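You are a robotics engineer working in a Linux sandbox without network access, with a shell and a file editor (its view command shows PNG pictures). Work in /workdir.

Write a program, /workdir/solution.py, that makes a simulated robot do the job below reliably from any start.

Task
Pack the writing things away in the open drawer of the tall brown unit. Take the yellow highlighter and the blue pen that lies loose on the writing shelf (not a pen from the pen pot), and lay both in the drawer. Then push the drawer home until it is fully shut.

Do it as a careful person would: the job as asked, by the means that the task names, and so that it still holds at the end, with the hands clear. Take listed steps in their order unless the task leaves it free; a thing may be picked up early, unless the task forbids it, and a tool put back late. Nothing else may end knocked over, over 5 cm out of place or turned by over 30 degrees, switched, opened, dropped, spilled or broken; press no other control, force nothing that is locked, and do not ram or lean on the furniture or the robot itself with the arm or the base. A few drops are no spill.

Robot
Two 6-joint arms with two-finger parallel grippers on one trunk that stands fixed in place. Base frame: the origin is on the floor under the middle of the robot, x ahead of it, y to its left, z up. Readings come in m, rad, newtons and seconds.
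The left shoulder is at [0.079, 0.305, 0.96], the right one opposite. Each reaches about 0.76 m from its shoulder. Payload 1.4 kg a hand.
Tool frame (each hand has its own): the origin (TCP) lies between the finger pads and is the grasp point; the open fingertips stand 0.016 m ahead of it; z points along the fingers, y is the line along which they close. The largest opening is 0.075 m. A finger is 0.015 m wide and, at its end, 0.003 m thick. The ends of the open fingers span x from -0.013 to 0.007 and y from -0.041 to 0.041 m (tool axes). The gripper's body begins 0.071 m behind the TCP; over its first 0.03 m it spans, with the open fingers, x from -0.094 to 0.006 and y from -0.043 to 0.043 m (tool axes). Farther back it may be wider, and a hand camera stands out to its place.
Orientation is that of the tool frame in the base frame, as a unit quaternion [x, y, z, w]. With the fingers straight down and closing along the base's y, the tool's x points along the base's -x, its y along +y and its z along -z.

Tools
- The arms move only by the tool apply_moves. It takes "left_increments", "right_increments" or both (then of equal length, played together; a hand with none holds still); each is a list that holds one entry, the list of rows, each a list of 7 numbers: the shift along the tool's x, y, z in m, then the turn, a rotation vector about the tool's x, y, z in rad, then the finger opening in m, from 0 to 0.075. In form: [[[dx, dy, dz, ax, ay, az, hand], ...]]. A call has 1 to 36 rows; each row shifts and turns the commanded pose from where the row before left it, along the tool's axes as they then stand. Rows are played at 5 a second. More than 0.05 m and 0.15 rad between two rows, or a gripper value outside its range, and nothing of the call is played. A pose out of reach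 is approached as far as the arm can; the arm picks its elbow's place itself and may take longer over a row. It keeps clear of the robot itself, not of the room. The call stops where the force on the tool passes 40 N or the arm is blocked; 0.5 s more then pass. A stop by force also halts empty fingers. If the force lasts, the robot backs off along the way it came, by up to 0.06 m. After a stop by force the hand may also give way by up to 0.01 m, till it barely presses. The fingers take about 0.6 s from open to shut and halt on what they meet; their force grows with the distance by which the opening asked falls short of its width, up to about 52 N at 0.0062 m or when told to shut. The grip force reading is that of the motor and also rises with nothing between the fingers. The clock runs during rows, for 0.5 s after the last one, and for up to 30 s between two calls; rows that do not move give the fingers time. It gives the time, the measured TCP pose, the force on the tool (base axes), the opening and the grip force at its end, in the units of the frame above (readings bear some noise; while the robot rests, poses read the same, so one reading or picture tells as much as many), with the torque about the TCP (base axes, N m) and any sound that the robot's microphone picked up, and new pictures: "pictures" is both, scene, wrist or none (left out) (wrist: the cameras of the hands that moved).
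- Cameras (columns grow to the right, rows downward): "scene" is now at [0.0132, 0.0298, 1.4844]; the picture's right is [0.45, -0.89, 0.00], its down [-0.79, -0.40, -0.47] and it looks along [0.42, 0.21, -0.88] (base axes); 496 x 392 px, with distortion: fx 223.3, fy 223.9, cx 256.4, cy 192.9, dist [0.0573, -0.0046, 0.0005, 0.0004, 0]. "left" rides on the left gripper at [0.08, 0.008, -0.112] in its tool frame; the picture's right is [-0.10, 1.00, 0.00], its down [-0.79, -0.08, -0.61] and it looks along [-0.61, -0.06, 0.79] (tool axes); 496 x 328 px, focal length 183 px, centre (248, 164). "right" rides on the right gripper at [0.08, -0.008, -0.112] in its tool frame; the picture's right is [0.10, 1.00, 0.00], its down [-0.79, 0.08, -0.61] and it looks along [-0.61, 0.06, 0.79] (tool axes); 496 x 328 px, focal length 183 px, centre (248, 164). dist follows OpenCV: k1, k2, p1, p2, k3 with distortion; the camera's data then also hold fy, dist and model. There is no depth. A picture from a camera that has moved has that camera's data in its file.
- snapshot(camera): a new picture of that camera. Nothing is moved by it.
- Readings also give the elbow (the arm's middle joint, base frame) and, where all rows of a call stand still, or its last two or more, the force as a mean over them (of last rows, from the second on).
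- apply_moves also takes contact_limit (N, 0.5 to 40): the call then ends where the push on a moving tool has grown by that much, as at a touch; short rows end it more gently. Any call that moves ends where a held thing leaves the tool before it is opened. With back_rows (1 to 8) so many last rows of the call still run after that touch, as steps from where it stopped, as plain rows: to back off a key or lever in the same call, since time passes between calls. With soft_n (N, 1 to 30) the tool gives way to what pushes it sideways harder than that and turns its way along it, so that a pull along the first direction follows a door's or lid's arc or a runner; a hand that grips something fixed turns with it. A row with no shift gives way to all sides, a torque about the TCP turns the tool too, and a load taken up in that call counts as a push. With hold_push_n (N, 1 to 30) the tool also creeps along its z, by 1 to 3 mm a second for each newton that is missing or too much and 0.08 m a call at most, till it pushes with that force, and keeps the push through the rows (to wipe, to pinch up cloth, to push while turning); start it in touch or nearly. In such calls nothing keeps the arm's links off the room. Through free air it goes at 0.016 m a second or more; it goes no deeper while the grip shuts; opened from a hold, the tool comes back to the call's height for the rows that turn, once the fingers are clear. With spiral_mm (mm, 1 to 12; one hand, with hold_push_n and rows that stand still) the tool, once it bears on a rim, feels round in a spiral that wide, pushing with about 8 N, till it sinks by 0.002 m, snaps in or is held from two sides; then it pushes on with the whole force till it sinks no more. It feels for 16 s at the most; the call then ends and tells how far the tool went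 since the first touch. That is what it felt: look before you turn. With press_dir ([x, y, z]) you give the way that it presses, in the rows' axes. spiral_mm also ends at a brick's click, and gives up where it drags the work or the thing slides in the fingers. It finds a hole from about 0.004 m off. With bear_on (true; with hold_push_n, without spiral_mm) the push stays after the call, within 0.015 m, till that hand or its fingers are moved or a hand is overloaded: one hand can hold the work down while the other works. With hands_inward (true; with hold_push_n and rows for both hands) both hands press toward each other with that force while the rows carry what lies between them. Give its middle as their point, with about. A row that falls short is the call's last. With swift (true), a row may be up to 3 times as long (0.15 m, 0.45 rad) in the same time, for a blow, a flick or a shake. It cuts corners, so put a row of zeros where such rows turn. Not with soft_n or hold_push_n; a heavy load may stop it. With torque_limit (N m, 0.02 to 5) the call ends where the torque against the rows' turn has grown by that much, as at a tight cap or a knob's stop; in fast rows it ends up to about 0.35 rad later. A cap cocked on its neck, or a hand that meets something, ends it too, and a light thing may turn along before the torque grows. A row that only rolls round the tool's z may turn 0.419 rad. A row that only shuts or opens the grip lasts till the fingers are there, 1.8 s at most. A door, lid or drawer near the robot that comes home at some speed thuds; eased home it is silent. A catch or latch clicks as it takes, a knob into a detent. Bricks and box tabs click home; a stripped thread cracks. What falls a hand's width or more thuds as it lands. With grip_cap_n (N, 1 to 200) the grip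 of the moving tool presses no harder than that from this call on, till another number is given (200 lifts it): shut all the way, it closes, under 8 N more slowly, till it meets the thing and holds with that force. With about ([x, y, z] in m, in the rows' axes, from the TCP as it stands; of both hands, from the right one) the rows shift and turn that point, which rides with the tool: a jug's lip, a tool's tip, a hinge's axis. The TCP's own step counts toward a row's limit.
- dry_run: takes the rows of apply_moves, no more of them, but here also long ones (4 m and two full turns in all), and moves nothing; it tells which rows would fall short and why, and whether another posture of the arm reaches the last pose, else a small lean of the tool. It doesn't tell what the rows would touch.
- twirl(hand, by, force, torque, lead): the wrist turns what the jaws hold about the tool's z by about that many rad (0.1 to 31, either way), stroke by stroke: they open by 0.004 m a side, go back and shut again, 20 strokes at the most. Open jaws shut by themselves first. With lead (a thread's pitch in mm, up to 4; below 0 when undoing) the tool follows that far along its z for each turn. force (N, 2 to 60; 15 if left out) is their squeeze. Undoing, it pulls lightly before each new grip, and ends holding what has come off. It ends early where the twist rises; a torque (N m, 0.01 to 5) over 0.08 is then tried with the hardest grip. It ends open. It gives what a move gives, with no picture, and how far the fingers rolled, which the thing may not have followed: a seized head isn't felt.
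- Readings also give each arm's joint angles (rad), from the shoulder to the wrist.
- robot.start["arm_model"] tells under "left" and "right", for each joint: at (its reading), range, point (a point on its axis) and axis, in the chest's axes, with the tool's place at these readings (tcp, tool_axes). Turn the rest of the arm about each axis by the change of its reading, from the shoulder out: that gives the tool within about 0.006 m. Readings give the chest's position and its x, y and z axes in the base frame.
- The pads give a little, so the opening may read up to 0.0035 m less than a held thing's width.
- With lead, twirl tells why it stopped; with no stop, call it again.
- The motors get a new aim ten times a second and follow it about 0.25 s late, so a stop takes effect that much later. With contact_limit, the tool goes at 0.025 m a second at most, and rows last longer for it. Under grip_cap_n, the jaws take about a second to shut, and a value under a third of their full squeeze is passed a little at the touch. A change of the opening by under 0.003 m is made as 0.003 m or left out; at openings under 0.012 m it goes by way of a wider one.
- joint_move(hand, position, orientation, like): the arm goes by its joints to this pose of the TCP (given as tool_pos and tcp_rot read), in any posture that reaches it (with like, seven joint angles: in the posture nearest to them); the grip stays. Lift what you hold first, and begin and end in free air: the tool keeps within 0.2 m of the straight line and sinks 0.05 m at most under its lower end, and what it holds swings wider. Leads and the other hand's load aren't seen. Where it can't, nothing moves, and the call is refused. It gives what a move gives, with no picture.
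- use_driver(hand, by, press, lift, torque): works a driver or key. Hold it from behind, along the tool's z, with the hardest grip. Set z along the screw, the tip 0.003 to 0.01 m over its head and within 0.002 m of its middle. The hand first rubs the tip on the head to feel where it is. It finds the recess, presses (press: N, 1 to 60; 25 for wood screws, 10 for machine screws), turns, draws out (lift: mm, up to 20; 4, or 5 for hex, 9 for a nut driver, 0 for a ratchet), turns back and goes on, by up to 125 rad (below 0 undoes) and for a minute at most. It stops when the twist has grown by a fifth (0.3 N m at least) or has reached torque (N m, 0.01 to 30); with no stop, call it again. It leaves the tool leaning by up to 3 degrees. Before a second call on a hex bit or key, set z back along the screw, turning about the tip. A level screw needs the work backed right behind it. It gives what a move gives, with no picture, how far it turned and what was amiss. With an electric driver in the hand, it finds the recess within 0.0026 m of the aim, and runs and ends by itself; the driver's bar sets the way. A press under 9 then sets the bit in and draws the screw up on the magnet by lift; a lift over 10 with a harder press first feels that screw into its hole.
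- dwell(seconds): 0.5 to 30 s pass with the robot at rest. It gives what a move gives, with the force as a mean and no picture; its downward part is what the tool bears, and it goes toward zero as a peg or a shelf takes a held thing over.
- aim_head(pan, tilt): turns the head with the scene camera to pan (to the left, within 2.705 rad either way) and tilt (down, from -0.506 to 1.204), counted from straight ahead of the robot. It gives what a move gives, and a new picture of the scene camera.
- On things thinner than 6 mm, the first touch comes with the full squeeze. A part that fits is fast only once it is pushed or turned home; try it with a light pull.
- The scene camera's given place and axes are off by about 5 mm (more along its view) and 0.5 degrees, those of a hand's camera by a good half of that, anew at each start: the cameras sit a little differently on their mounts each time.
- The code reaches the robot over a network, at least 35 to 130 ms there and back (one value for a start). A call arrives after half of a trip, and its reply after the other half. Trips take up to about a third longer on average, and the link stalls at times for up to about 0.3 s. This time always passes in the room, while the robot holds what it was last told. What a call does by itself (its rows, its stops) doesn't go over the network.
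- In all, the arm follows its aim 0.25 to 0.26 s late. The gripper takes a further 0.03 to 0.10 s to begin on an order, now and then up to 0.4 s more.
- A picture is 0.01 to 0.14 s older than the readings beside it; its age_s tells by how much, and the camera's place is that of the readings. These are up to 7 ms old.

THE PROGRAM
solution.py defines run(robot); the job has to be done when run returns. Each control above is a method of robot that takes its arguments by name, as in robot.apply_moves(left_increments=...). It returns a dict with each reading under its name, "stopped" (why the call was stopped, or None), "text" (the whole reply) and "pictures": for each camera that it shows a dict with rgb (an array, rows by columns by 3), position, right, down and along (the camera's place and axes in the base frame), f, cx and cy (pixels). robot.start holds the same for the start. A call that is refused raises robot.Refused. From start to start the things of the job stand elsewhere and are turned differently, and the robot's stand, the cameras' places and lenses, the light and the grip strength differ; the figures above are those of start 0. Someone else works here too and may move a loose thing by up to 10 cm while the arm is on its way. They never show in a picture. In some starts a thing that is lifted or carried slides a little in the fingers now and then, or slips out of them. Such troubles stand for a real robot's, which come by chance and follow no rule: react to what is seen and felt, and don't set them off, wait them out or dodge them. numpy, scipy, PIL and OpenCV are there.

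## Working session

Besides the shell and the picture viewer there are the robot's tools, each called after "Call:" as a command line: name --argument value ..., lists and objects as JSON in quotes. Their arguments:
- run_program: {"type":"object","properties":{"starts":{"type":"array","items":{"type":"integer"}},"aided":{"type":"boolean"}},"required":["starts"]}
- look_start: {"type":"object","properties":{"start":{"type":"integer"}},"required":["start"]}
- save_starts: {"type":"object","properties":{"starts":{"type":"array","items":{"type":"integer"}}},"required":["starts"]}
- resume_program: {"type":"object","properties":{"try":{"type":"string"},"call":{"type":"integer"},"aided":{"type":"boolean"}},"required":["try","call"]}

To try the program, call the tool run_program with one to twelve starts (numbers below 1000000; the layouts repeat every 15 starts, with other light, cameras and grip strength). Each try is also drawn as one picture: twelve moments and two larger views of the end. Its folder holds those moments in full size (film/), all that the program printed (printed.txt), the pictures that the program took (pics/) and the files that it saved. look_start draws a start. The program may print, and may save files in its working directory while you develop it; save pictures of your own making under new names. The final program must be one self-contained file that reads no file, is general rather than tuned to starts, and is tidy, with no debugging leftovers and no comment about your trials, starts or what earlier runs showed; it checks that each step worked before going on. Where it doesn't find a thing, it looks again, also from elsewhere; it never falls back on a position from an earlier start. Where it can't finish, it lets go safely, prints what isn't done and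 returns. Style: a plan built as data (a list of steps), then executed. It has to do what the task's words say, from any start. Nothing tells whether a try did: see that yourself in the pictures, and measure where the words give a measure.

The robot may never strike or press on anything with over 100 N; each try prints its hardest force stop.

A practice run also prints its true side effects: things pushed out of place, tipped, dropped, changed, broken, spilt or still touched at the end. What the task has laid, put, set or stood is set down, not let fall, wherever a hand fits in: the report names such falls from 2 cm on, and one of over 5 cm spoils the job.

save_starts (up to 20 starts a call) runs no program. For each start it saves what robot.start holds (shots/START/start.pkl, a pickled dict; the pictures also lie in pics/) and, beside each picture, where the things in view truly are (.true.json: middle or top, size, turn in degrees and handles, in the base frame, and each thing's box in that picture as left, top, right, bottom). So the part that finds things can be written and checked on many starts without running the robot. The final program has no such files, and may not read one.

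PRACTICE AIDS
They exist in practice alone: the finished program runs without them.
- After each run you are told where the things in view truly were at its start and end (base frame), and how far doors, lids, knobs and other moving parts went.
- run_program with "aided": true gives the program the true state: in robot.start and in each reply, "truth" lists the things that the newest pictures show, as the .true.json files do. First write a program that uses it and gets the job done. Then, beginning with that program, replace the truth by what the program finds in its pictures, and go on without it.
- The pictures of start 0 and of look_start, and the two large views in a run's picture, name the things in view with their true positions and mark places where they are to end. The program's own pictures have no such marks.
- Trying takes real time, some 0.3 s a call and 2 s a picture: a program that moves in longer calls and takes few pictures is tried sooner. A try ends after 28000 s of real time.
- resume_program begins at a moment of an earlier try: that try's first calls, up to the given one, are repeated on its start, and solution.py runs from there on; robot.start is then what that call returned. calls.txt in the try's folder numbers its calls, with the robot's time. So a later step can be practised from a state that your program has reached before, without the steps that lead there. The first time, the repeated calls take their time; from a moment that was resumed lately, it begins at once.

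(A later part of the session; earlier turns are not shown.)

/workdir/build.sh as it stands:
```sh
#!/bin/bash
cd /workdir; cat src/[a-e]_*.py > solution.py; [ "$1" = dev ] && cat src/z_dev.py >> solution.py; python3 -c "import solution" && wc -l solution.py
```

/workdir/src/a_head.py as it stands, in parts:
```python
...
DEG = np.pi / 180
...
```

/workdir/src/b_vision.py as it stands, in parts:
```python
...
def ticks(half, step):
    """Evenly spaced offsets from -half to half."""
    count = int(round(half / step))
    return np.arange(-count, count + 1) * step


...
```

```bash
cd /workdir && cat src/c_space.py src/d_arm.py
```

```text
# ---------------------------------------------------------------------------- the room and the arms in it


class Room:
    """The furniture's frame, and the boxes in it that the arms keep away from."""

    def __init__(self, origin, angle, gap):
        self.origin, self.angle, self.gap = origin, angle, gap
        self.axes = np.array([level(angle), level(angle + 90 * DEG), UP])
        self.mug = None
        inner, outer = DRAWER_HALF_WIDTH, DRAWER_HALF_WIDTH + DRAWER_WALL
        boxes = [  # least corner, greatest corner, wanted distance, whether a touch is ruled out
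            ((0, -2, 0), (1, UNIT_SIDE, 2), 0.05, True),                                     # tall unit
            ((-0.026, -0.04, 0.88), (0, 0.04, 1.04), 0.04, True),                            # its handles
            ((SHELF_DEPTH + 0.03, 0, 0), (1, 2, 2), 0.05, True),                             # wall
            ((0.15, 0, 1.28), (1, 2, 2), 0.04, True),                                        # wall cupboard
            ((-gap - DRAWER_WALL, -0.215, FRONT_BOTTOM), (0.01 - gap, 0.215, FRONT_TOP), 0.04, True),
            ((-gap, inner, FRONT_BOTTOM), (0, outer, DRAWER_RIM), 0.03, True),
            ((-gap, -outer, FRONT_BOTTOM), (0, -inner, DRAWER_RIM), 0.03, True),
            ((-1, -2, 0), (-0.2, -0.2, 0.85), 0.04, False),                                  # coat on its chair
            ((0.02, 0.68, 0), (1, 2, 0.80), 0.03, False),                                    # letter tray
            ((0.135, 0.59, 0), (1, 2, 0.85), 0.03, False),                                   # glassware
            ((0.24, 0.53, 0), (1, 2, 0.90), 0.03, False),                                    # pen pot
        ]
        self.low, self.high, self.wanted, self.firm = (np.array(column) for column in zip(*boxes))

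    def place(self, depth, side, height):
        return self.origin + np.array([depth, side, height]) @ self.axes

    def local(self, points):
        return (points - self.origin) @ self.axes.T

    def over_shelf(self, point):
        return self.local(point)[1] > UNIT_SIDE

    def shelf_window(self, height):
        return Bar(self.place(SHELF_DEPTH / 2 - 0.005, UNIT_SIDE + 0.32, height), self.angle, SHELF_DEPTH, 0.64)

    def drawer_window(self, height):
        return Bar(self.place(-self.gap / 2, 0, height), self.angle, self.gap, 2 * DRAWER_HALF_WIDTH)


def strung(*rods):
    """Balls (x, y, z, radius) strung along rods, each given by its two ends and its radius."""
    balls = []
    for start, end, radius in rods:
        count = int(np.linalg.norm(np.subtract(end, start)) / max(radius, 0.015)) + 2
        balls += [[*centre, radius] for centre in np.linspace(start, end, count)]
    return np.array(balls)


HAND = strung(
    *[((0, 0.016 * y, 0.008), (0.003, 0.034 * y, -0.053), 0.008) for y in (-1, 1)],          # fingers
    *[((-0.004, 0.018 * y, 0.011), (-0.078, 0.038 * y, -0.055), 0.005) for y in (-1, 1)],
    *[((0.002, 0.036 * y, -0.062), (-0.088, 0.036 * y, -0.062), 0.011) for y in (-1, 1)],    # their rail
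    *[((x, -0.03, -0.062), (x, 0.03, -0.062), 0.014) for x in (-0.003, -0.085)],
    ((-0.044, 0, -0.08), (-0.044, 0, -0.166), 0.037),                                        # motor
    ((-0.02, 0.008, -0.134), (0.09, 0.008, -0.125), 0.01),                                   # camera
    ((0.08, 0.008, -0.12), (0.087, 0.008, -0.132), 0.018),
)


def hand_rotation(heading, pitch, lean):
    """The tool's axes with the camera behind, the fingers tipped ahead by pitch and to the left by lean."""
    angles = np.stack(np.broadcast_arrays(heading, lean, -pitch), axis=-1)
    return Rotation.from_euler("ZXY", angles).as_matrix() @ FINGERS_DOWN


def posture_of(hand, position, rotation):
    """A tool pose as swing, radius and height of the wrist, then pitch, lean and roll at the wrist."""
    x, y, z = np.moveaxis(position + rotation @ WRIST - ARM_BASE[hand], -1, 0)
    swing = np.arctan2(y, x)
    relative = Rotation.from_rotvec(-swing[..., None] * UP) * Rotation.from_matrix(rotation @ FINGERS_DOWN)
    return np.concatenate([np.stack([swing, np.hypot(x, y), z], axis=-1), relative.as_euler("YXZ") * [-1, 1, 1]], -1)


def pose_of(hand, postures):
    """The tool positions and rotations of these postures."""
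    swing, radius, height = postures[:, :1], postures[:, 1:2], postures[:, 2:3]
    turn = Rotation.from_rotvec(swing * UP) * Rotation.from_euler("YXZ", postures[:, 3:] * [-1, 1, 1])
    rotation = turn.as_matrix() @ FINGERS_DOWN
    return ARM_BASE[hand] + radius * level(swing[:, 0]) + height * UP - rotation @ WRIST, rotation


def between(path, count):
    """The path with each leg cut into count pieces."""
    share = np.linspace(0, 1, count, endpoint=False)[None, :, None]
    return np.r_[(path[:-1, None] * (1 - share) + path[1:, None] * share).reshape(-1, 6), path[-1:]]


def box_distance(points, low, high):
    beyond = np.maximum(low - points, points - high)
    return np.linalg.norm(np.maximum(beyond, 0), axis=-1) + np.minimum(beyond.max(axis=-1), 0)


def rod_distance(points, start, end):
    span = end - start
    share = np.clip(((points - start) * span).sum(-1) / (span * span).sum(-1), 0, 1)
    return np.linalg.norm(points - start - share[..., None] * span, axis=-1)


class Planner:
    """Rates one arm's postures by their distance from the robot itself and the room, and plans with that."""

    WEIGHTS = np.array([0.3, 1, 1, 0.2, 0.2, 0.08])

    def __init__(self, hand, room, balls):
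        self.hand, self.room, self.balls = hand, room, balls

    def linkage(self, postures):
        """Shoulder, elbow and the two wrist joints, and how far the arm is from the ends of its range."""
        swing, radius, height, pitch, _, roll = postures.T
        out = radius - WRIST_LINK * np.sin(pitch) - SHOULDER_OUT
        up = height + WRIST_LINK * np.cos(pitch) - SHOULDER_HEIGHT
        span, slope = np.hypot(out, up), np.arctan2(out, up)
        upper = slope - np.arccos(np.clip((span**2 + UPPER_ARM**2 - FOREARM**2) / (2 * span * UPPER_ARM), -1, 1))
        lower = slope + np.arccos(np.clip((span**2 + FOREARM**2 - UPPER_ARM**2) / (2 * span * FOREARM), -1, 1))
        joints = [ARM_BASE[self.hand] + (SHOULDER_OUT + x)[:, None] * level(swing) + (SHOULDER_HEIGHT + z)[:, None] * UP
                  for x, z in [(0 * out, 0 * up), (UPPER_ARM * np.sin(upper), UPPER_ARM * np.cos(upper)), (out, up),
                               (radius - SHOULDER_OUT, height - SHOULDER_HEIGHT)]]
        spare = [UPPER_ARM + FOREARM - span, 0.1 * (ROLL_RANGE - np.abs(roll)),
                 0.1 * (PITCH_RANGE - np.abs(np.pi - pitch - lower - FOREARM_CRANK))]
        return [joint[:, None] for joint in joints], spare

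    def distances(self, postures):
        """Distance to each obstacle per posture, the distance wanted, and whether a touch is ruled out."""
        position, rotation = pose_of(self.hand, postures)
        centres, radii = position[:, None] + self.balls[:, :3] @ rotation.transpose(0, 2, 1), self.balls[:, 3]
        (shoulder, elbow, wrist_top, wrist), spare = self.linkage(postures)
        base = ARM_BASE[self.hand] + PLATE[1, 2] * UP
        own = [box_distance(centres, *PLATE), rod_distance(centres, shoulder, elbow) - 0.044,
               rod_distance(centres, base, base + 0.1 * UP) - 0.042,
               box_distance(centres, base - [0.04, 0.1, 0], base + [0.04, 0.1, 0.02])]
        gaps = np.stack(spare + [(gap - radii).min(axis=1) for gap in own], axis=1)
        wanted, firm = np.full(gaps.shape[1], 0.02), np.full(gaps.shape[1], True)
        if self.room is None:
            return gaps, wanted, firm
        swing, pitch = postures[:, None, 0], postures[:, None, 3:4]
        motor = [wrist + out * (np.cos(pitch) * level(swing) + np.sin(pitch) * UP) for out in (0.04, 0.075)]
        links = [wrist + (wrist_top - wrist) * share for share in (0.5, 1)]
        links += [wrist_top + (elbow - wrist_top) * share for share in (0.15, 0.3, 0.5, 0.75, 1)]
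        centres = np.concatenate([centres, *motor, *links], axis=1)
        radii = np.r_[radii, [MOTOR_RADIUS] * len(motor), [LINK_RADIUS] * len(links)]
        room = self.room
        boxes = box_distance(room.local(centres)[:, None], room.low[:, None], room.high[:, None]) - radii
        gaps, wanted, firm = np.c_[gaps, boxes.min(axis=2)], np.r_[wanted, room.wanted], np.r_[firm, room.firm]
        if room.mug is None:
            return gaps, wanted, firm
        beyond = np.stack([np.linalg.norm((centres - room.mug)[..., :2], axis=-1), centres[..., 2]], axis=-1)
        mug = box_distance(beyond, -1, np.array([MUG_RADIUS, MUG_TOP])) - radii
        return np.c_[gaps, mug.min(axis=1)], np.r_[wanted, 0.025], np.r_[firm, False]

    def strain(self, postures):
        """Per posture and obstacle: 0 at the wanted distance, growing steeply toward a touch."""
        gaps, wanted, firm = self.distances(postures)
        return np.maximum(1 - gaps / wanted, 0) ** 2 * np.where(firm, 1.5, 1)

    def clear(self, postures):
        gaps, _, firm = self.distances(postures)
        return gaps[:, firm].min(axis=1) > 0.002

    def best(self, position, rotation, heights, dislike):
        """Indices of the tool poses that are clear at all these heights, the roomiest and best liked first."""
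        cost, clear = dislike.copy(), True
        for height in heights:
            postures = posture_of(self.hand, position * [1, 1, 0] + height * UP, rotation)
            cost += (self.strain(postures) ** 2).sum(axis=1) / len(heights)
            clear = clear & self.clear(postures)
        return [index for index in np.argsort(cost) if clear[index]]

    def ease(self, posture):
        """The nearest posture with room around it."""
        def misfit(other):
            return np.r_[(other - posture) * self.WEIGHTS * 5, self.strain(other[None])[0]]
        return least_squares(misfit, posture, x_scale=0.02 / self.WEIGHTS, max_nfev=30).x

    def routes(self, start, goal):
        """Clear paths from start to goal, each bent away from obstacles out of another first guess."""
        straight = np.linspace(start, goal, 6)
        guesses = [straight]
        for roll in (-1, 1):
            tucked = straight.copy()
            tucked[1:-1, 2] = np.maximum(tucked[1:-1, 2], 1.09)
            tucked[2:-2, [1, 5]] = 0.2, roll
            guesses.append(tucked)

        def path_of(inner):
            return np.vstack([start, inner.reshape(-1, 6), goal])

        def misfit(inner):
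            path = path_of(inner)
            sag = np.maximum(min(start[2], goal[2]) - path[:, 2], 0)
            return np.r_[(np.diff(path, axis=0) * self.WEIGHTS).ravel(), 20 * sag,
                         0.3 * self.strain(between(path, 6)).ravel()]

        scale = np.tile(0.02 / self.WEIGHTS, 4)
        fits = [least_squares(misfit, guess[1:-1].ravel(), x_scale=scale, ftol=0.01, max_nfev=30)
                for guess in (guesses if self.strain(between(straight, 6)).max() > 1 else guesses[:1])]
        paths = [path_of(fit.x) for fit in sorted(fits, key=lambda fit: fit.cost)]
        return [path for path in paths if self.clear(between(path, 12)[8:]).all()]


# ---------------------------------------------------------------------------- moving


class Arm:
    """One arm: its readings, and moves that are checked before and after they are played."""

    def __init__(self, job, name):
        self.job, self.name = job, name
        self.opening = 0.032
        self.balls = HAND

    @property
    def position(self):
        return np.array(self.job.reading[f"{self.name}_tool_pos"])

    @property
    def rotation(self):
        return Rotation.from_quat(self.job.reading[f"{self.name}_tcp_rot"]).as_matrix()

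    @property
    def pinch(self):
        return self.position + self.rotation @ PINCH

    @property
    def posture(self):
        return posture_of(self.name, self.position, self.rotation)

    @property
    def planner(self):
        return Planner(self.name, self.job.room, self.balls)

    def rows(self, path, step):
        """Increments that follow a path of postures at an even pace."""
        fine = between(path, 12)
        position, rotation = pose_of(self.name, fine)
        turns = Rotation.from_matrix(rotation[:-1].transpose(0, 2, 1) @ rotation[1:]).magnitude()
        effort = np.r_[0, np.cumsum(np.maximum(np.linalg.norm(np.diff(position, axis=0), axis=1), turns / 4) / step)]
        marks = np.linspace(0, effort[-1], int(effort[-1]) + 2)
        position, rotation = pose_of(self.name, np.stack([np.interp(marks, effort, row) for row in fine.T], axis=1))
        shifts = np.einsum("nji,nj->ni", rotation[:-1], np.diff(position, axis=0))
        turns = Rotation.from_matrix(rotation[:-1].transpose(0, 2, 1) @ rotation[1:]).as_rotvec()
        return np.c_[shifts, turns, np.full(len(shifts), self.opening)].tolist()

    def play(self, rows, **options):
        """Play rows; tells why they were stopped, if they were."""
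        for first in range(0, len(rows), 36):
            self.job.reading = self.job.robot.apply_moves(**{f"{self.name}_increments": [rows[first:first + 36]]},
                                                          **options)
            if self.job.reading["stopped"]:
                return self.job.reading["stopped"]
        return None

    def reaches(self, path):
        """Whether the robot itself rates the whole path as in reach."""
        step = 0.03
        while len(rows := self.rows(path, step)) > 36:
            step *= 1.3
        return "fall short" not in self.job.robot.dry_run(**{f"{self.name}_increments": [rows]})["text"]

    def go(self, goal, step=0.03):
        """Move to a posture by a clear route, and make sure of having got there."""
        path = next((path for path in self.planner.routes(self.posture, goal) if self.reaches(path)), None)
        if path is None:
            raise Failed(f"the {self.name} arm finds no clear way")
        stopped = self.play(self.rows(path, step) + [[0] * 6 + [self.opening]])
        if stopped or np.linalg.norm(self.position - pose_of(self.name, goal[None])[0]) > 0.025:
            raise Failed(f"the {self.name} arm did not arrive ({stopped or 'it fell short'})")

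    def slide(self, position, rotation=None, step=0.01, **options):
        """Move the tool along a straight line; tells why it was stopped, if it was."""
        start, end = self.rotation, self.rotation if rotation is None else rotation
        share = np.linspace(0, 1, 7)[:, None]
        turned = start @ Rotation.from_rotvec(share * Rotation.from_matrix(start.T @ end).as_rotvec()).as_matrix()
        path = posture_of(self.name, self.position + share * (position - self.position), turned)
        return self.play(self.rows(path, step), **options)

    def rise(self, height):
        """Move straight up to at least this height."""
        if self.position[2] < height:
            self.slide(self.position * [1, 1, 0] + height * UP)

    def touch_down(self, support, limits):
        """Sink until the fingertips bear on something, at the lowest on a support of this height.

        The joints' friction can end a guarded move in free air, so a stop above that support
        only counts once a try with the next force limit gains nothing.
        """
        spot, reached = self.position * [1, 1, 0], np.inf
        for limit in limits:
            self.slide(spot + (support + FINGERTIP - 0.008) * UP, step=0.003, contact_limit=limit)
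            gain, reached = reached - self.position[2], self.position[2]
            if reached < support + FINGERTIP + 0.007 or gain < 0.0015:
                break

    def set_fingers(self, opening):
        self.opening = opening
        self.play([[0] * 6 + [opening]] * 4)

    def holds(self, thing):
        return self.opening == 0 and -0.007 < self.job.reading[f"{self.name}_grip_width"] - thing.width < 0.003

    def load(self, thing, centre):
        """Count a thing as part of the hand, with the middle of its barrel at centre."""
        offset, half = (centre - self.pinch) @ self.rotation[:, 0], thing.length / 2 + thing.overhang
        ends = PINCH + np.outer([offset - half, offset + half], [1, 0, 0])
        self.balls = np.r_[HAND, strung((*ends, thing.width / 2))]

    def look(self):
        """A new picture of the hand's camera, and its balanced colours."""
        picture = self.job.robot.snapshot(camera=self.name)["pictures"][self.name]
        rail = np.array(list(product([0], ticks(0.03, 0.005), ticks(0.015, 0.005) - 0.075)))
        return picture, log_colours(picture, self.position + rail @ self.rotation.T)
```

```bash
cd /workdir && cat src/e_job.py src/z_dev.py; cat tg.py sm.py
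```

```text
# ---------------------------------------------------------------------------- the steps

# colour: the map that shows the thing's barrel; length and width: of that barrel;
# overhang: how far its tip may stand out; opening: of the fingers around it; slot: its depth in the drawer.
Thing = namedtuple("Thing", "name colour length width overhang opening slot")
HIGHLIGHTER = Thing("highlighter", vivid_yellow, 0.11, 0.017, 0.006, 0.038, -0.068)
PEN = Thing("pen", vivid_blue, 0.08, 0.011, 0.052, 0.032, -0.106)

Grasp = namedtuple("Grasp", "position rotation pitch")

PARKED = {"left": posture_of("left", np.array([0.10, 0.52, 0.96]), hand_rotation(50 * DEG, 0, 0)),
          "right": posture_of("right", np.array([0.24, -0.42, 1.0]), hand_rotation(-30 * DEG, 0, 0))}
HEAD_VIEWS = [(0.4, 0.95), (0.0, 0.95), (0.8, 0.95), (0.4, 0.75)]
SHELF_LOOKOUTS = [(0.02, 0.42, 0), (0.03, 0.55, -70), (0.05, 0.62, 60), (0.15, 0.42, 0)]
DRAWER_LOOKOUTS = [(-0.11, 0.12, -90), (-0.12, 0.02, -60)]
LYING = 0.738
HOVER, HALFWAY, CLOSE, PUSHING = 0.885, 0.825, 0.785, 0.78
FAINT, PLAIN = 0.12, 0.25


class Job:
    """The robot, and what is known so far."""

    def __init__(self, robot):
        self.robot, self.reading = robot, robot.start
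        self.left, self.right = Arm(self, "left"), Arm(self, "right")
        self.room = self.sighting = self.grasp = None
        self.stowed = {}

    def look(self, pan, tilt):
        """A new picture of the head's camera, and its balanced colours."""
        self.reading = self.robot.aim_head(pan=pan, tilt=tilt)
        picture = self.reading["pictures"]["scene"]
        plate = np.array(list(product(ticks(0.05, 0.02) + 0.09, ticks(0.16, 0.02), [PLATE[1, 2]])))
        return picture, log_colours(picture, plate)


def see_drawer(picture, colours):
    """The room frame from the open drawer's pale inside, or None."""
    rough = spot_bar(picture, pale_wood(*colours), Bar(np.array([0.55, 0.05, FRONT_TOP]), 0.0, 0.5, 0.7),
                     0.40, 0.185, 0.006)
    bar = outline_bar(picture, colours[1], rough, (0.04, 0.035), 0.002)
    if bar.contrast < PLAIN or abs(bar.length - 2 * (DRAWER_HALF_WIDTH + DRAWER_WALL)) > 0.03:
        return None
    angle = bar.angle % np.pi - 90 * DEG
    side = level(angle + 90 * DEG)
    ray = bar.centre - picture["position"]
    rim_shift = ray * (DRAWER_RIM - FRONT_TOP) / ray[2] @ side
    return Room((bar.centre + bar.width / 2 * level(angle) + rim_shift * side) * [1, 1, 0], angle, bar.width)


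def see_thing(view, thing, window, least):
    """The thing's barrel in the window, or None if its contrast is under the least."""
    picture, colours = view
    values = thing.colour(*colours)
    rough = spot_bar(picture, values, window, thing.length, thing.width, 0.003)
    return outline_bar(picture, values, rough, (0.025, 0.012), 0.001) if rough.contrast >= least else None


def park(job, hand):
    """Take a hand out of the way and out of the head camera's view."""
    arm = getattr(job, hand)
    arm.rise(CLOSE)
    arm.go(PARKED[hand])


def glimpse_drawer(job, _):
    """Place the furniture roughly, if the drawer already shows, so that the left arm can keep off it."""
    job.room = see_drawer(*job.look(*HEAD_VIEWS[0]))


def survey(job, _):
    """Measure the drawer, and the mug that stands close to the things."""
    for head in HEAD_VIEWS:
        picture, colours = job.look(*head)
        room = see_drawer(picture, colours)
        if room:
            mug = spot_upright(picture, cream_glaze(*colours), room.shelf_window(SHELF_TOP),
                               MUG_TOP - SHELF_TOP, MUG_RADIUS)
            room.mug = mug.centre if mug.contrast > PLAIN else None
            job.room = room
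            return
    raise Failed("no open drawer is in view")


def views(job, lookouts):
    """Pictures from the head and the left hand, which goes from one lookout to the next."""
    arm, room = job.left, job.room
    park(job, "left")
    yield job.look(*HEAD_VIEWS[0])
    yield arm.look()
    for depth, side, heading in lookouts:
        rotation = hand_rotation(room.angle + heading * DEG, 10 * DEG, 0)
        with suppress(Failed):
            arm.go(arm.planner.ease(posture_of("left", room.place(depth, side, 0.93), rotation)))
        yield arm.look()
        yield job.look(*HEAD_VIEWS[0])


def find(job, thing):
    """Find where the thing lies now. If it has fallen into the drawer, out of the hand's reach, it stays there."""
    arm, room = job.left, job.room
    if arm.holds(thing):
        put_back(job)
    arm.opening, arm.balls, job.grasp = thing.opening, HAND, None
    sightings = (see_thing(view, thing, window, FAINT) for view in views(job, SHELF_LOOKOUTS + DRAWER_LOOKOUTS)
                 for window in (room.shelf_window(LYING), room.drawer_window(LYING)))
    job.sighting = next(filter(None, sightings), None)
    if job.sighting is None:
        raise Failed(f"the {thing.name} is nowhere in view")
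    if not room.over_shelf(job.sighting.centre):
        try:
            choose_grasp(job)
        except Failed:
            print(f"The {thing.name} fell into the drawer and is left where it lies.")
            job.stowed[thing] = job.sighting


def choose_grasp(job):
    """The pinch across the barrel that leaves the hand most room, and is near its middle and upright."""
    sighting = job.sighting
    flip, pitch, lean, shift = np.array(list(product(
        (0, np.pi), np.arange(0, 21, 5) * DEG, ticks(12, 3) * DEG, ticks(0.03, 0.01)))).T
    rotation = hand_rotation(sighting.angle + flip, pitch, lean)
    position = sighting.centre + shift[:, None] * level(sighting.angle) - rotation @ PINCH
    planned = job.grasp.rotation if job.grasp else hand_rotation(job.room.angle - 90 * DEG, 10 * DEG, 0)
    change = Rotation.from_matrix(planned.T @ rotation).magnitude()
    dislike = (pitch - 10 * DEG) ** 2 + 1.5 * lean**2 + 100 * shift**2 + 0.1 * change
    ranked = job.left.planner.best(position, rotation, (SHELF_TOP + FINGERTIP, PAPERS_TOP + FINGERTIP, CLOSE), dislike)
    if not ranked:
        raise Failed("the hand has no room to grip there")
    job.grasp = Grasp(position[ranked[0]] * [1, 1, 0], rotation[ranked[0]], pitch[ranked[0]])
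    return job.grasp


def approach(job, thing):
    """Come down over the thing in stages, looking at each, and begin anew if it has shifted."""
    arm, stages, stage = job.left, (HOVER, HALFWAY, CLOSE), 0
    for _ in range(4 * len(stages)):
        grasp = choose_grasp(job)
        goal = posture_of("left", grasp.position + stages[stage] * UP, grasp.rotation)
        arm.go(arm.planner.ease(goal) if stages[stage] > CLOSE else goal, step=0.015 if stage else 0.03)
        before, seen = job.sighting, see_thing(arm.look(), thing, job.sighting._replace(length=0.26, width=0.26), PLAIN)
        if seen is None:
            raise Failed(f"the {thing.name} is not where it was seen")
        job.sighting = seen
        shifted = np.linalg.norm(seen.centre - before.centre) > 0.03 or abs(np.sin(seen.angle - before.angle)) > 0.25
        stage = 0 if shifted else stage + 1
        if stage == len(stages):
            return
    raise Failed(f"the {thing.name} does not lie still")


def grip(job, thing):
    """Set the fingers down on both sides of the thing, close them and lift it."""
    arm = job.left
    grasp = choose_grasp(job)
    arm.go(posture_of("left", grasp.position + (CLOSE - 0.005) * UP, grasp.rotation), step=0.008)
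    arm.touch_down(SHELF_TOP, (7, 14, 14, 20))
    seen = see_thing(arm.look(), thing, job.sighting._replace(centre=arm.pinch, length=0.12, width=0.06), PLAIN)
    if seen is None or abs((arm.pinch - seen.centre) @ arm.rotation[:, 1]) > (thing.opening - thing.width) / 2:
        raise Failed(f"the {thing.name} is not between the fingers")
    arm.slide(arm.position + (thing.width / 2 - 0.004) * UP)
    arm.set_fingers(0)
    if arm.holds(thing):
        arm.load(thing, seen.centre)
        arm.rise(HALFWAY)
    if not arm.holds(thing):
        arm.set_fingers(thing.opening)
        raise Failed(f"the fingers did not keep hold of the {thing.name}")


def choose_place(job, thing):
    """The pose near the thing's slot that lays it level, along the drawer's front and clear of what lies there."""
    room = job.room
    shift, side, tilt, lean = np.array(list(product(
        ticks(0.04, 0.01), np.arange(0, 0.09, 0.02), ticks(6, 3) * DEG, ticks(15, 3) * DEG))).T
    rotation = hand_rotation(room.angle - 90 * DEG, job.grasp.pitch + tilt, lean)
    pinch = room.place(thing.slot, 0, LYING) + np.c_[shift, side] @ room.axes[:2]
    dislike = 300 * shift**2 + 15 * tilt**2 + lean**2 + 10 * (side - 0.06) ** 2
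    for bar in job.stowed.values():
        half = bar.length / 2 * level(bar.angle)
        dislike += 10 * (rod_distance(pinch, bar.centre - half, bar.centre + half) < 0.027)
    position = pinch - rotation @ PINCH
    ranked = job.left.planner.best(position, rotation, (DRAWER_FLOOR + FINGERTIP, CLOSE), dislike)
    if not ranked:
        raise Failed("the hand has no room in the drawer")
    return position[ranked[0]] * [1, 1, 0], rotation[ranked[0]]


def hover_over_drawer(job, position, rotation):
    job.left.go(job.left.planner.ease(posture_of("left", position + HOVER * UP, rotation)), step=0.035)


def carry(job, thing):
    """Bring the thing along the shelf and across to the drawer, and see how it sits in the fingers now."""
    arm, room = job.left, job.room
    position, rotation = choose_place(job, thing)
    if room.over_shelf(arm.position):
        swing, *_, roll = arm.posture
        turning = hand_rotation((swing + roll + room.angle - 90 * DEG) / 2, job.grasp.pitch, 0)
        arm.go(arm.planner.ease(posture_of("left", room.place(0.065, UNIT_SIDE + 0.15, HALFWAY), turning)), step=0.015)
    hover_over_drawer(job, position, rotation)
    view = arm.look()
    seen = see_thing(view, thing, Bar(arm.pinch, room.angle, 0.02, 0.14), FAINT)
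    if seen is None or not arm.holds(thing):
        raise Failed(f"the {thing.name} is no longer in the fingers")
    arm.load(thing, seen.centre)
    for other, bar in job.stowed.items():
        job.stowed[other] = see_thing(view, other, room.drawer_window(LYING), PLAIN) or bar


def release(arm, opening):
    arm.set_fingers(opening)
    arm.balls = HAND
    arm.rise(CLOSE + 0.01)


def lay(job, thing):
    """Set the thing down on the drawer's floor and let go."""
    arm = job.left
    position, rotation = choose_place(job, thing)
    arm.go(posture_of("left", position + CLOSE * UP, rotation), step=0.012)
    arm.touch_down(DRAWER_FLOOR, (18, 20, 25))
    if arm.position[2] > DRAWER_FLOOR + FINGERTIP + 0.02:
        arm.rise(HALFWAY)
        raise Failed("the hand does not get down to the drawer's floor")
    release(arm, thing.width + 0.012)
    hover_over_drawer(job, position, rotation)


def confirm(job, thing):
    """See that the thing lies inside the drawer."""
    for view in chain([job.left.look()], views(job, DRAWER_LOOKOUTS)):
        if seen := see_thing(view, thing, job.room.drawer_window(LYING), FAINT):
            job.stowed[thing] = seen
            return
    raise Failed(f"the {thing.name} is not seen in the drawer")


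def put_back(job):
    """Set what the left hand holds down where it was taken."""
    arm = job.left
    arm.go(posture_of("left", job.grasp.position + CLOSE * UP, job.grasp.rotation))
    arm.touch_down(SHELF_TOP, (10, 18, 20))
    release(arm, 0.032)


def push_home(job, _):
    """Push the drawer's front with the shut fingertips, beside its handle, until it gives no more."""
    arm, room = job.right, job.room
    arm.opening = 0
    side, pitch = np.array(list(product((0.085, -0.085), np.arange(46, 71, 3) * DEG))).T
    start = room.place(-room.gap - 0.07, 0, PUSHING) + side[:, None] * room.axes[1]
    rotation = hand_rotation(room.angle, pitch, 0)
    ranked = arm.planner.best(start, rotation, (PUSHING,), 0.5 * (pitch - 70 * DEG) ** 2 + 0.05 * (side < 0))
    if not ranked:
        raise Failed("the hand has no room in front of the drawer")
    arm.go(posture_of("right", start[ranked[0]], rotation[ranked[0]]))
    home = room.place(-FINGERTIP - 0.003, side[ranked[0]], PUSHING)
    level_push = hand_rotation(room.angle, 70 * DEG, 0)
    arm.slide(home - 0.1 * room.axes[0], level_push, step=0.005, contact_limit=25)
    for limit in (22, 25, 30, 35, 40):
        before = room.local(arm.position)[0]
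        stopped = arm.slide(home + 0.045 * room.axes[0], level_push, step=0.003, contact_limit=limit)
        depth = room.local(arm.position)[0]
        shut = bool(stopped) and depth - before < 0.002 and depth > room.local(home)[0] - 0.025
        if shut:
            break
    arm.slide(arm.position - 0.08 * room.axes[0])
    if not shut:
        raise Failed("the drawer does not come home")


def confirm_shut(job, _):
    """See that none of the drawer's pale inside shows."""
    picture, colours = job.look(*HEAD_VIEWS[0])
    window = job.room.drawer_window(FRONT_TOP)
    view = top_view(picture, pale_wood(*colours), window.centre, window.angle,
                    ticks(window.length / 2 + 0.01, 0.003), ticks(window.width / 2, 0.005))
    if np.median(view, axis=0).max() > PLAIN:
        raise Failed("the drawer still stands open")


# ---------------------------------------------------------------------------- the plan

# back: the aim of the step to go back to when this one fails; None tries the same step again.
Step = namedtuple("Step", "aim action argument back", defaults=[None, None])
TRIES = 4


def packing(thing):
    search = f"find the {thing.name}"
    return [Step(search, find, thing),
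            Step(f"bring the hand over the {thing.name}", approach, thing, search),
            Step(f"pick up the {thing.name}", grip, thing, search),
            Step(f"carry the {thing.name} to the drawer", carry, thing, search),
            Step(f"lay the {thing.name} in the drawer", lay, thing, f"carry the {thing.name} to the drawer"),
            Step(f"see the {thing.name} in the drawer", confirm, thing, search)]


PLAN = [
    Step("take the right hand out of the view", park, "right"),
    Step("look for the furniture", glimpse_drawer),
    Step("take the left hand out of the view", park, "left"),
    Step("measure the drawer", survey),
    *packing(HIGHLIGHTER),
    *packing(PEN),
    Step("take the left hand away", park, "left"),
    Step("push the drawer home", push_home),
    Step("take the right hand away", park, "right"),
    Step("see that the drawer is shut", confirm_shut, None, "push the drawer home"),
]


def give_up(job):
    """Set down whatever is held, and take both hands away as far as that can be done."""
    clearing = [Step("take the left hand away", park, "left"), Step("take the right hand away", park, "right")]
    for step in clearing:
        try:
            if job.left.holds(HIGHLIGHTER) or job.left.holds(PEN):
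                put_back(job)
            step.action(job, step.argument)
        except (Failed, job.robot.Refused) as error:
            print(f"Could not {step.aim}: {error}.")


def run(robot):
    job, failures, index = Job(robot), Counter(), 0
    aims = [step.aim for step in PLAN]
    while index < len(PLAN):
        step = PLAN[index]
        try:
            if step.argument not in job.stowed:
                step.action(job, step.argument)
            index += 1
        except (Failed, robot.Refused) as error:
            print(f"Could not {step.aim}: {error}.")
            failures[step.aim] += 1
            if failures[step.aim] == TRIES:
                give_up(job)
                print("Not done: " + "; ".join(aims[index:]) + ".")
                return
            index = aims.index(step.back or step.aim)
    print("Done: the highlighter and the pen lie in the drawer, and it is shut.")


# ---- dev wrapper
import pickle, time
_run = run
_LOG = []
def _note(*a): _LOG.append(('note', a, None))
class _Proxy:
    def __init__(s, r): s.r = r; s.start = r.start; s.Refused = r.Refused; _LOG.append(('start', {}, r.start))
    def __getattr__(s, n):
        f = getattr(s.r, n)
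        def g(**k):
            out = f(**k); _LOG.append((n, k, out)); return out
        return g
def _wrap(step):
    def act(job, arg):
        _note('step', step.aim)
        try: step.action(job, arg)
        except Exception as e:
            _note('fail', step.aim, str(e)); raise
        finally:
            _note('state', step.aim, job.room and dict(vars(job.room)), job.sighting and tuple(job.sighting), job.grasp and tuple(job.grasp))
    return step._replace(action=act)
PLAN = [_wrap(s) for s in PLAN]
_see = see_thing
def see_thing(view, thing, window, least):
    r = _see(view, thing, window, least); _note('see', thing.name, r and tuple(r)); return r
def run(robot):
    try: _run(_Proxy(robot))
    finally: pickle.dump(_LOG, open('log.pkl', 'wb'))
import time,numpy as np,sys,types
for f in 'a_head b_vision c_space d_arm e_job'.split(): exec(open(f'src/{f}.py').read())
np.set_printoptions(precision=3,suppress=True,linewidth=190)
ST={0:(0.278,-0.328),7:(0.228,-0.328),5:(0.278,-0.378),9:(0.278,-0.378),8:(0.178,-0.328),4:(0.177,-0.378),12:(0.328,-0.378),13:(0.328,-0.279)}
PENS=[(0.04,0.525,-34),(0.04,0.564,147),(0.036,0.505,137),(0.025,0.566,-46),(0.035,0.509,-37),(0.026,0.511,-38),(0.024,0.473,-39),(0.045,0.573,-47),(0.034,0.581,141),(0.033,0.535,-45),(0.038,0.569,135),(0.038,0.416,138),(0.046,0.523,-37),(0.029,0.523,-48),(0.035,0.552,116)]
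def mkjob(s):
    u,v=ST.get(s,(0.228,-0.378))
    j=Job(types.SimpleNamespace(start={})); j.room=Room(level(45*DEG)*(u+0.224)+level(135*DEG)*v,45*DEG,0.186); j.room.mug=j.room.place(0.149,0.517,0.72); return j
def fake(j,g,th):
    j.reading={'left_tool_pos':g.position+0.74*UP,'left_tcp_rot':Rotation.from_matrix(g.rotation).as_quat()}; j.left.load(th,j.sighting.centre)
    if th is PEN: j.stowed[HIGHLIGHTER]=Bar(j.room.place(float(sys.argv[1]) if sys.argv[1:] else -0.066,0.07,LYING),-45*DEG,0.11,0.017)
NAMES='reach roll pitch plate upper col foot unit handles wall cupb front dl dr chair tray glass pot mug'.split()
def rep(j,pos,rot,z):
    g=j.left.planner.distances(posture_of('left',pos[None]+z*UP,rot[None]))[0][0]; e=Rotation.from_matrix(rot@FINGERS_DOWN).as_euler('ZXY')/DEG
    return f'{j.room.local(pos)[:2]} h{e[0]:.0f} l{e[1]:.0f} p{-e[2]:.0f} '+' '.join(f'{n}:{x*1000:.0f}' for n,x in zip(NAMES,g) if x<0.022)
if __name__=='__main__':
  for s in range(15):
    for th,(d,b,y) in ((PEN,PENS[s]),(HIGHLIGHTER,(0.138,0.368,45))):
        if th is HIGHLIGHTER and s not in (0,1,4,8,12,13): continue
        j=mkjob(s); j.sighting=Bar(j.room.place(d,b,0.738)-(0.021*(th is PEN))*level(y*DEG),y*DEG,0,0)
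        try:
            g=choose_grasp(j); o=rep(j,g.position,g.rotation,0.737 if th is PEN else 0.761)
            fake(j,g,th); p,r=choose_place(j,th); print(s,th.name[:3],o,'|',rep(j,p,r,0.752))
        except Failed as e: print(s,th.name,e)
# one-line digest per try
import pickle,sys,glob,re,numpy as np
from lv import *
for f in sorted(glob.glob(f'runs/{sys.argv[1]}_*'),key=lambda f:int(f.split('start')[1])):
    s=int(f.split('start')[1])
    try: L=pickle.load(open(f+'/log.pkl','rb'))
    except Exception: print(s,'no log'); continue
    ev=[]; step=''; prev=None
    for name,k,r in L:
        if name=='note':
            if k[0]=='step': step=k[1]; prev=None if 'find' in step else prev
            if k[0]=='fail': ev.append(f'FAIL[{k[1]}: {k[2][:60]}]')
            if k[0]=='see' and k[2]:
                c=loc(s,k[2][0])
                if 'over' in step and prev is not None and np.linalg.norm(c-prev)>0.03: ev.append(f'moved {k[1][:3]} {prev[:2]}->{c[:2]}')
                prev=c
        elif name=='apply_moves':
            h='left' if 'left_increments' in k else 'right'
            if r['stopped'] and 'asked' not in r['stopped']: ev.append(f'STOP[{step[:22]} {loc(s,r[h+"_tool_pos"])} {r["stopped"][:55]} {r.get("heard")}]')
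            elif r.get('heard') and 'push' not in step: ev.append(f'heard {r["heard"]} in {step}')
            last=r
    print(s,s%15,'t%.0f'%last['clock'],*ev)
```

```bash
cd /workdir && python3 - <<'E'
p='src/e_job.py'; s=open(p).read()
s=s.replace("""        ticks(0.04, 0.01), np.arange(0, 0.09, 0.02), ticks(6, 3) * DEG, ticks(15, 3) * DEG))).T""","""        (0, -0.012, 0.025, 0.045), np.arange(0, 0.09, 0.02), ticks(6, 3) * DEG, ticks(15, 3) * DEG))).T""")
s=s.replace("dislike = 300 * shift**2 + 15 * tilt**2","dislike = 120 * np.abs(shift) + 15 * tilt**2")
open(p,'w').write(s)
E
time python3 tg.py; python3 tg.py -0.088 | head -8; python3 tg.py -0.105 | head -8; ./build.sh dev
```

```text
0 pen [0.034 0.55 ] h-34 l9 p10 mug:18 | [-0.106  0.005] h-45 l0 p10 reach:20
0 hig [0.133 0.368] h45 l0 p10  | [-0.07   0.065] h-45 l15 p10 
1 pen [0.042 0.548] h-33 l12 p15 plate:18 mug:15 | [-0.106  0.045] h-45 l0 p15 
1 hig [0.133 0.368] h45 l0 p10  | [-0.07   0.065] h-45 l15 p10 
2 pen [0.036 0.489] h-43 l3 p10 mug:17 | [-0.106  0.045] h-45 l0 p10 reach:22
3 pen [0.026 0.602] h-46 l-3 p10 plate:17 glass:17 mug:19 | [-0.106  0.045] h-45 l0 p10 reach:22
4 pen [0.035 0.514] h-37 l-3 p5 plate:14 mug:9 | [-0.106  0.044] h-45 l0 p8 reach:20
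4 hig [0.133 0.368] h45 l0 p10  | [-0.07   0.065] h-45 l15 p10 
5 pen [0.022 0.536] h-38 l3 p10 mug:19 | [-0.106  0.065] h-45 l3 p10 front:19
6 pen [0.021 0.498] h-39 l0 p10 mug:21 | [-0.106  0.045] h-45 l0 p10 reach:22
7 pen [0.044 0.588] h-47 l9 p5 roll:17 plate:19 mug:17 | [-0.106  0.044] h-45 l0 p5 
8 pen [0.034 0.585] h141 l6 p15 plate:14 tray:16 glass:17 | [-0.106  0.045] h-45 l0 p15 
8 hig [0.133 0.368] h45 l0 p10  | [-0.07   0.065] h-45 l15 p10 
9 pen [0.033 0.561] h-45 l3 p10 mug:16 | [-0.106  0.065] h-45 l3 p10 front:19
10 pen [0.037 0.553] h-45 l6 p10 plate:18 mug:18 | [-0.106  0.045] h-45 l0 p10 reach:22
11 pen [0.039 0.4  ] h-42 l0 p10  | [-0.106  0.045] h-45 l0 p10 reach:22
12 pen [0.041 0.548] h-37 l12 p10 mug:18 | [-0.106  0.065] h-45 l3 p10 reach:18 front:19
12 hig [0.133 0.368] h45 l0 p10  | [-0.07   0.065] h-45 l15 p10 
13 pen [0.03  0.549] h-48 l3 p10 roll:16 mug:13 | [-0.106  0.005] h-45 l0 p10 
13 hig [0.133 0.368] h45 l0 p10  | [-0.07   0.005] h-45 l15 p10 
14 pen [0.029 0.537] h-64 l6 p10 plate:17 mug:17 | [-0.106  0.045] h-45 l0 p10 reach:22
0 pen [0.034 0.55 ] h-34 l9 p10 mug:18 | [-0.118  0.005] h-45 l-3 p10 reach:20 front:15
0 hig [0.133 0.368] h45 l0 p10  | [-0.07   0.065] h-45 l15 p10 
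1 pen [0.042 0.548] h-33 l12 p15 plate:18 mug:15 | [-0.118  0.045] h-45 l-3 p15 front:15
1 hig [0.133 0.368] h45 l0 p10  | [-0.07   0.065] h-45 l15 p10 
2 pen [0.036 0.489] h-43 l3 p10 mug:17 | [-0.118  0.065] h-45 l-3 p10 front:15
3 pen [0.026 0.602] h-46 l-3 p10 plate:17 glass:17 mug:19 | [-0.118  0.065] h-45 l-3 p10 front:15
4 pen [0.035 0.514] h-37 l-3 p5 plate:14 mug:9 | [-0.117  0.044] h-45 l-6 p8 reach:19 handles:22 front:18
4 hig [0.133 0.368] h45 l0 p10  | [-0.07   0.065] h-45 l15 p10 
0 pen [0.034 0.55 ] h-34 l9 p10 mug:18 | [-0.082  0.005] h-45 l9 p10 
0 hig [0.133 0.368] h45 l0 p10  | [-0.07   0.065] h-45 l15 p10 
1 pen [0.042 0.548] h-33 l12 p15 plate:18 mug:15 | [-0.082  0.006] h-45 l9 p18 reach:20
1 hig [0.133 0.368] h45 l0 p10  | [-0.07   0.065] h-45 l15 p10 
2 pen [0.036 0.489] h-43 l3 p10 mug:17 | [-0.083  0.005] h-45 l15 p16 reach:15
3 pen [0.026 0.602] h-46 l-3 p10 plate:17 glass:17 mug:19 | [-0.083  0.005] h-45 l15 p16 reach:15
4 pen [0.035 0.514] h-37 l-3 p5 plate:14 mug:9 | [-0.063  0.044] h-45 l15 p8 reach:22
4 hig [0.133 0.368] h45 l0 p10  | [-0.07   0.065] h-45 l15 p10 
866 solution.py
real	0m27.462s
user	0m25.841s
sys	0m1.411s
```

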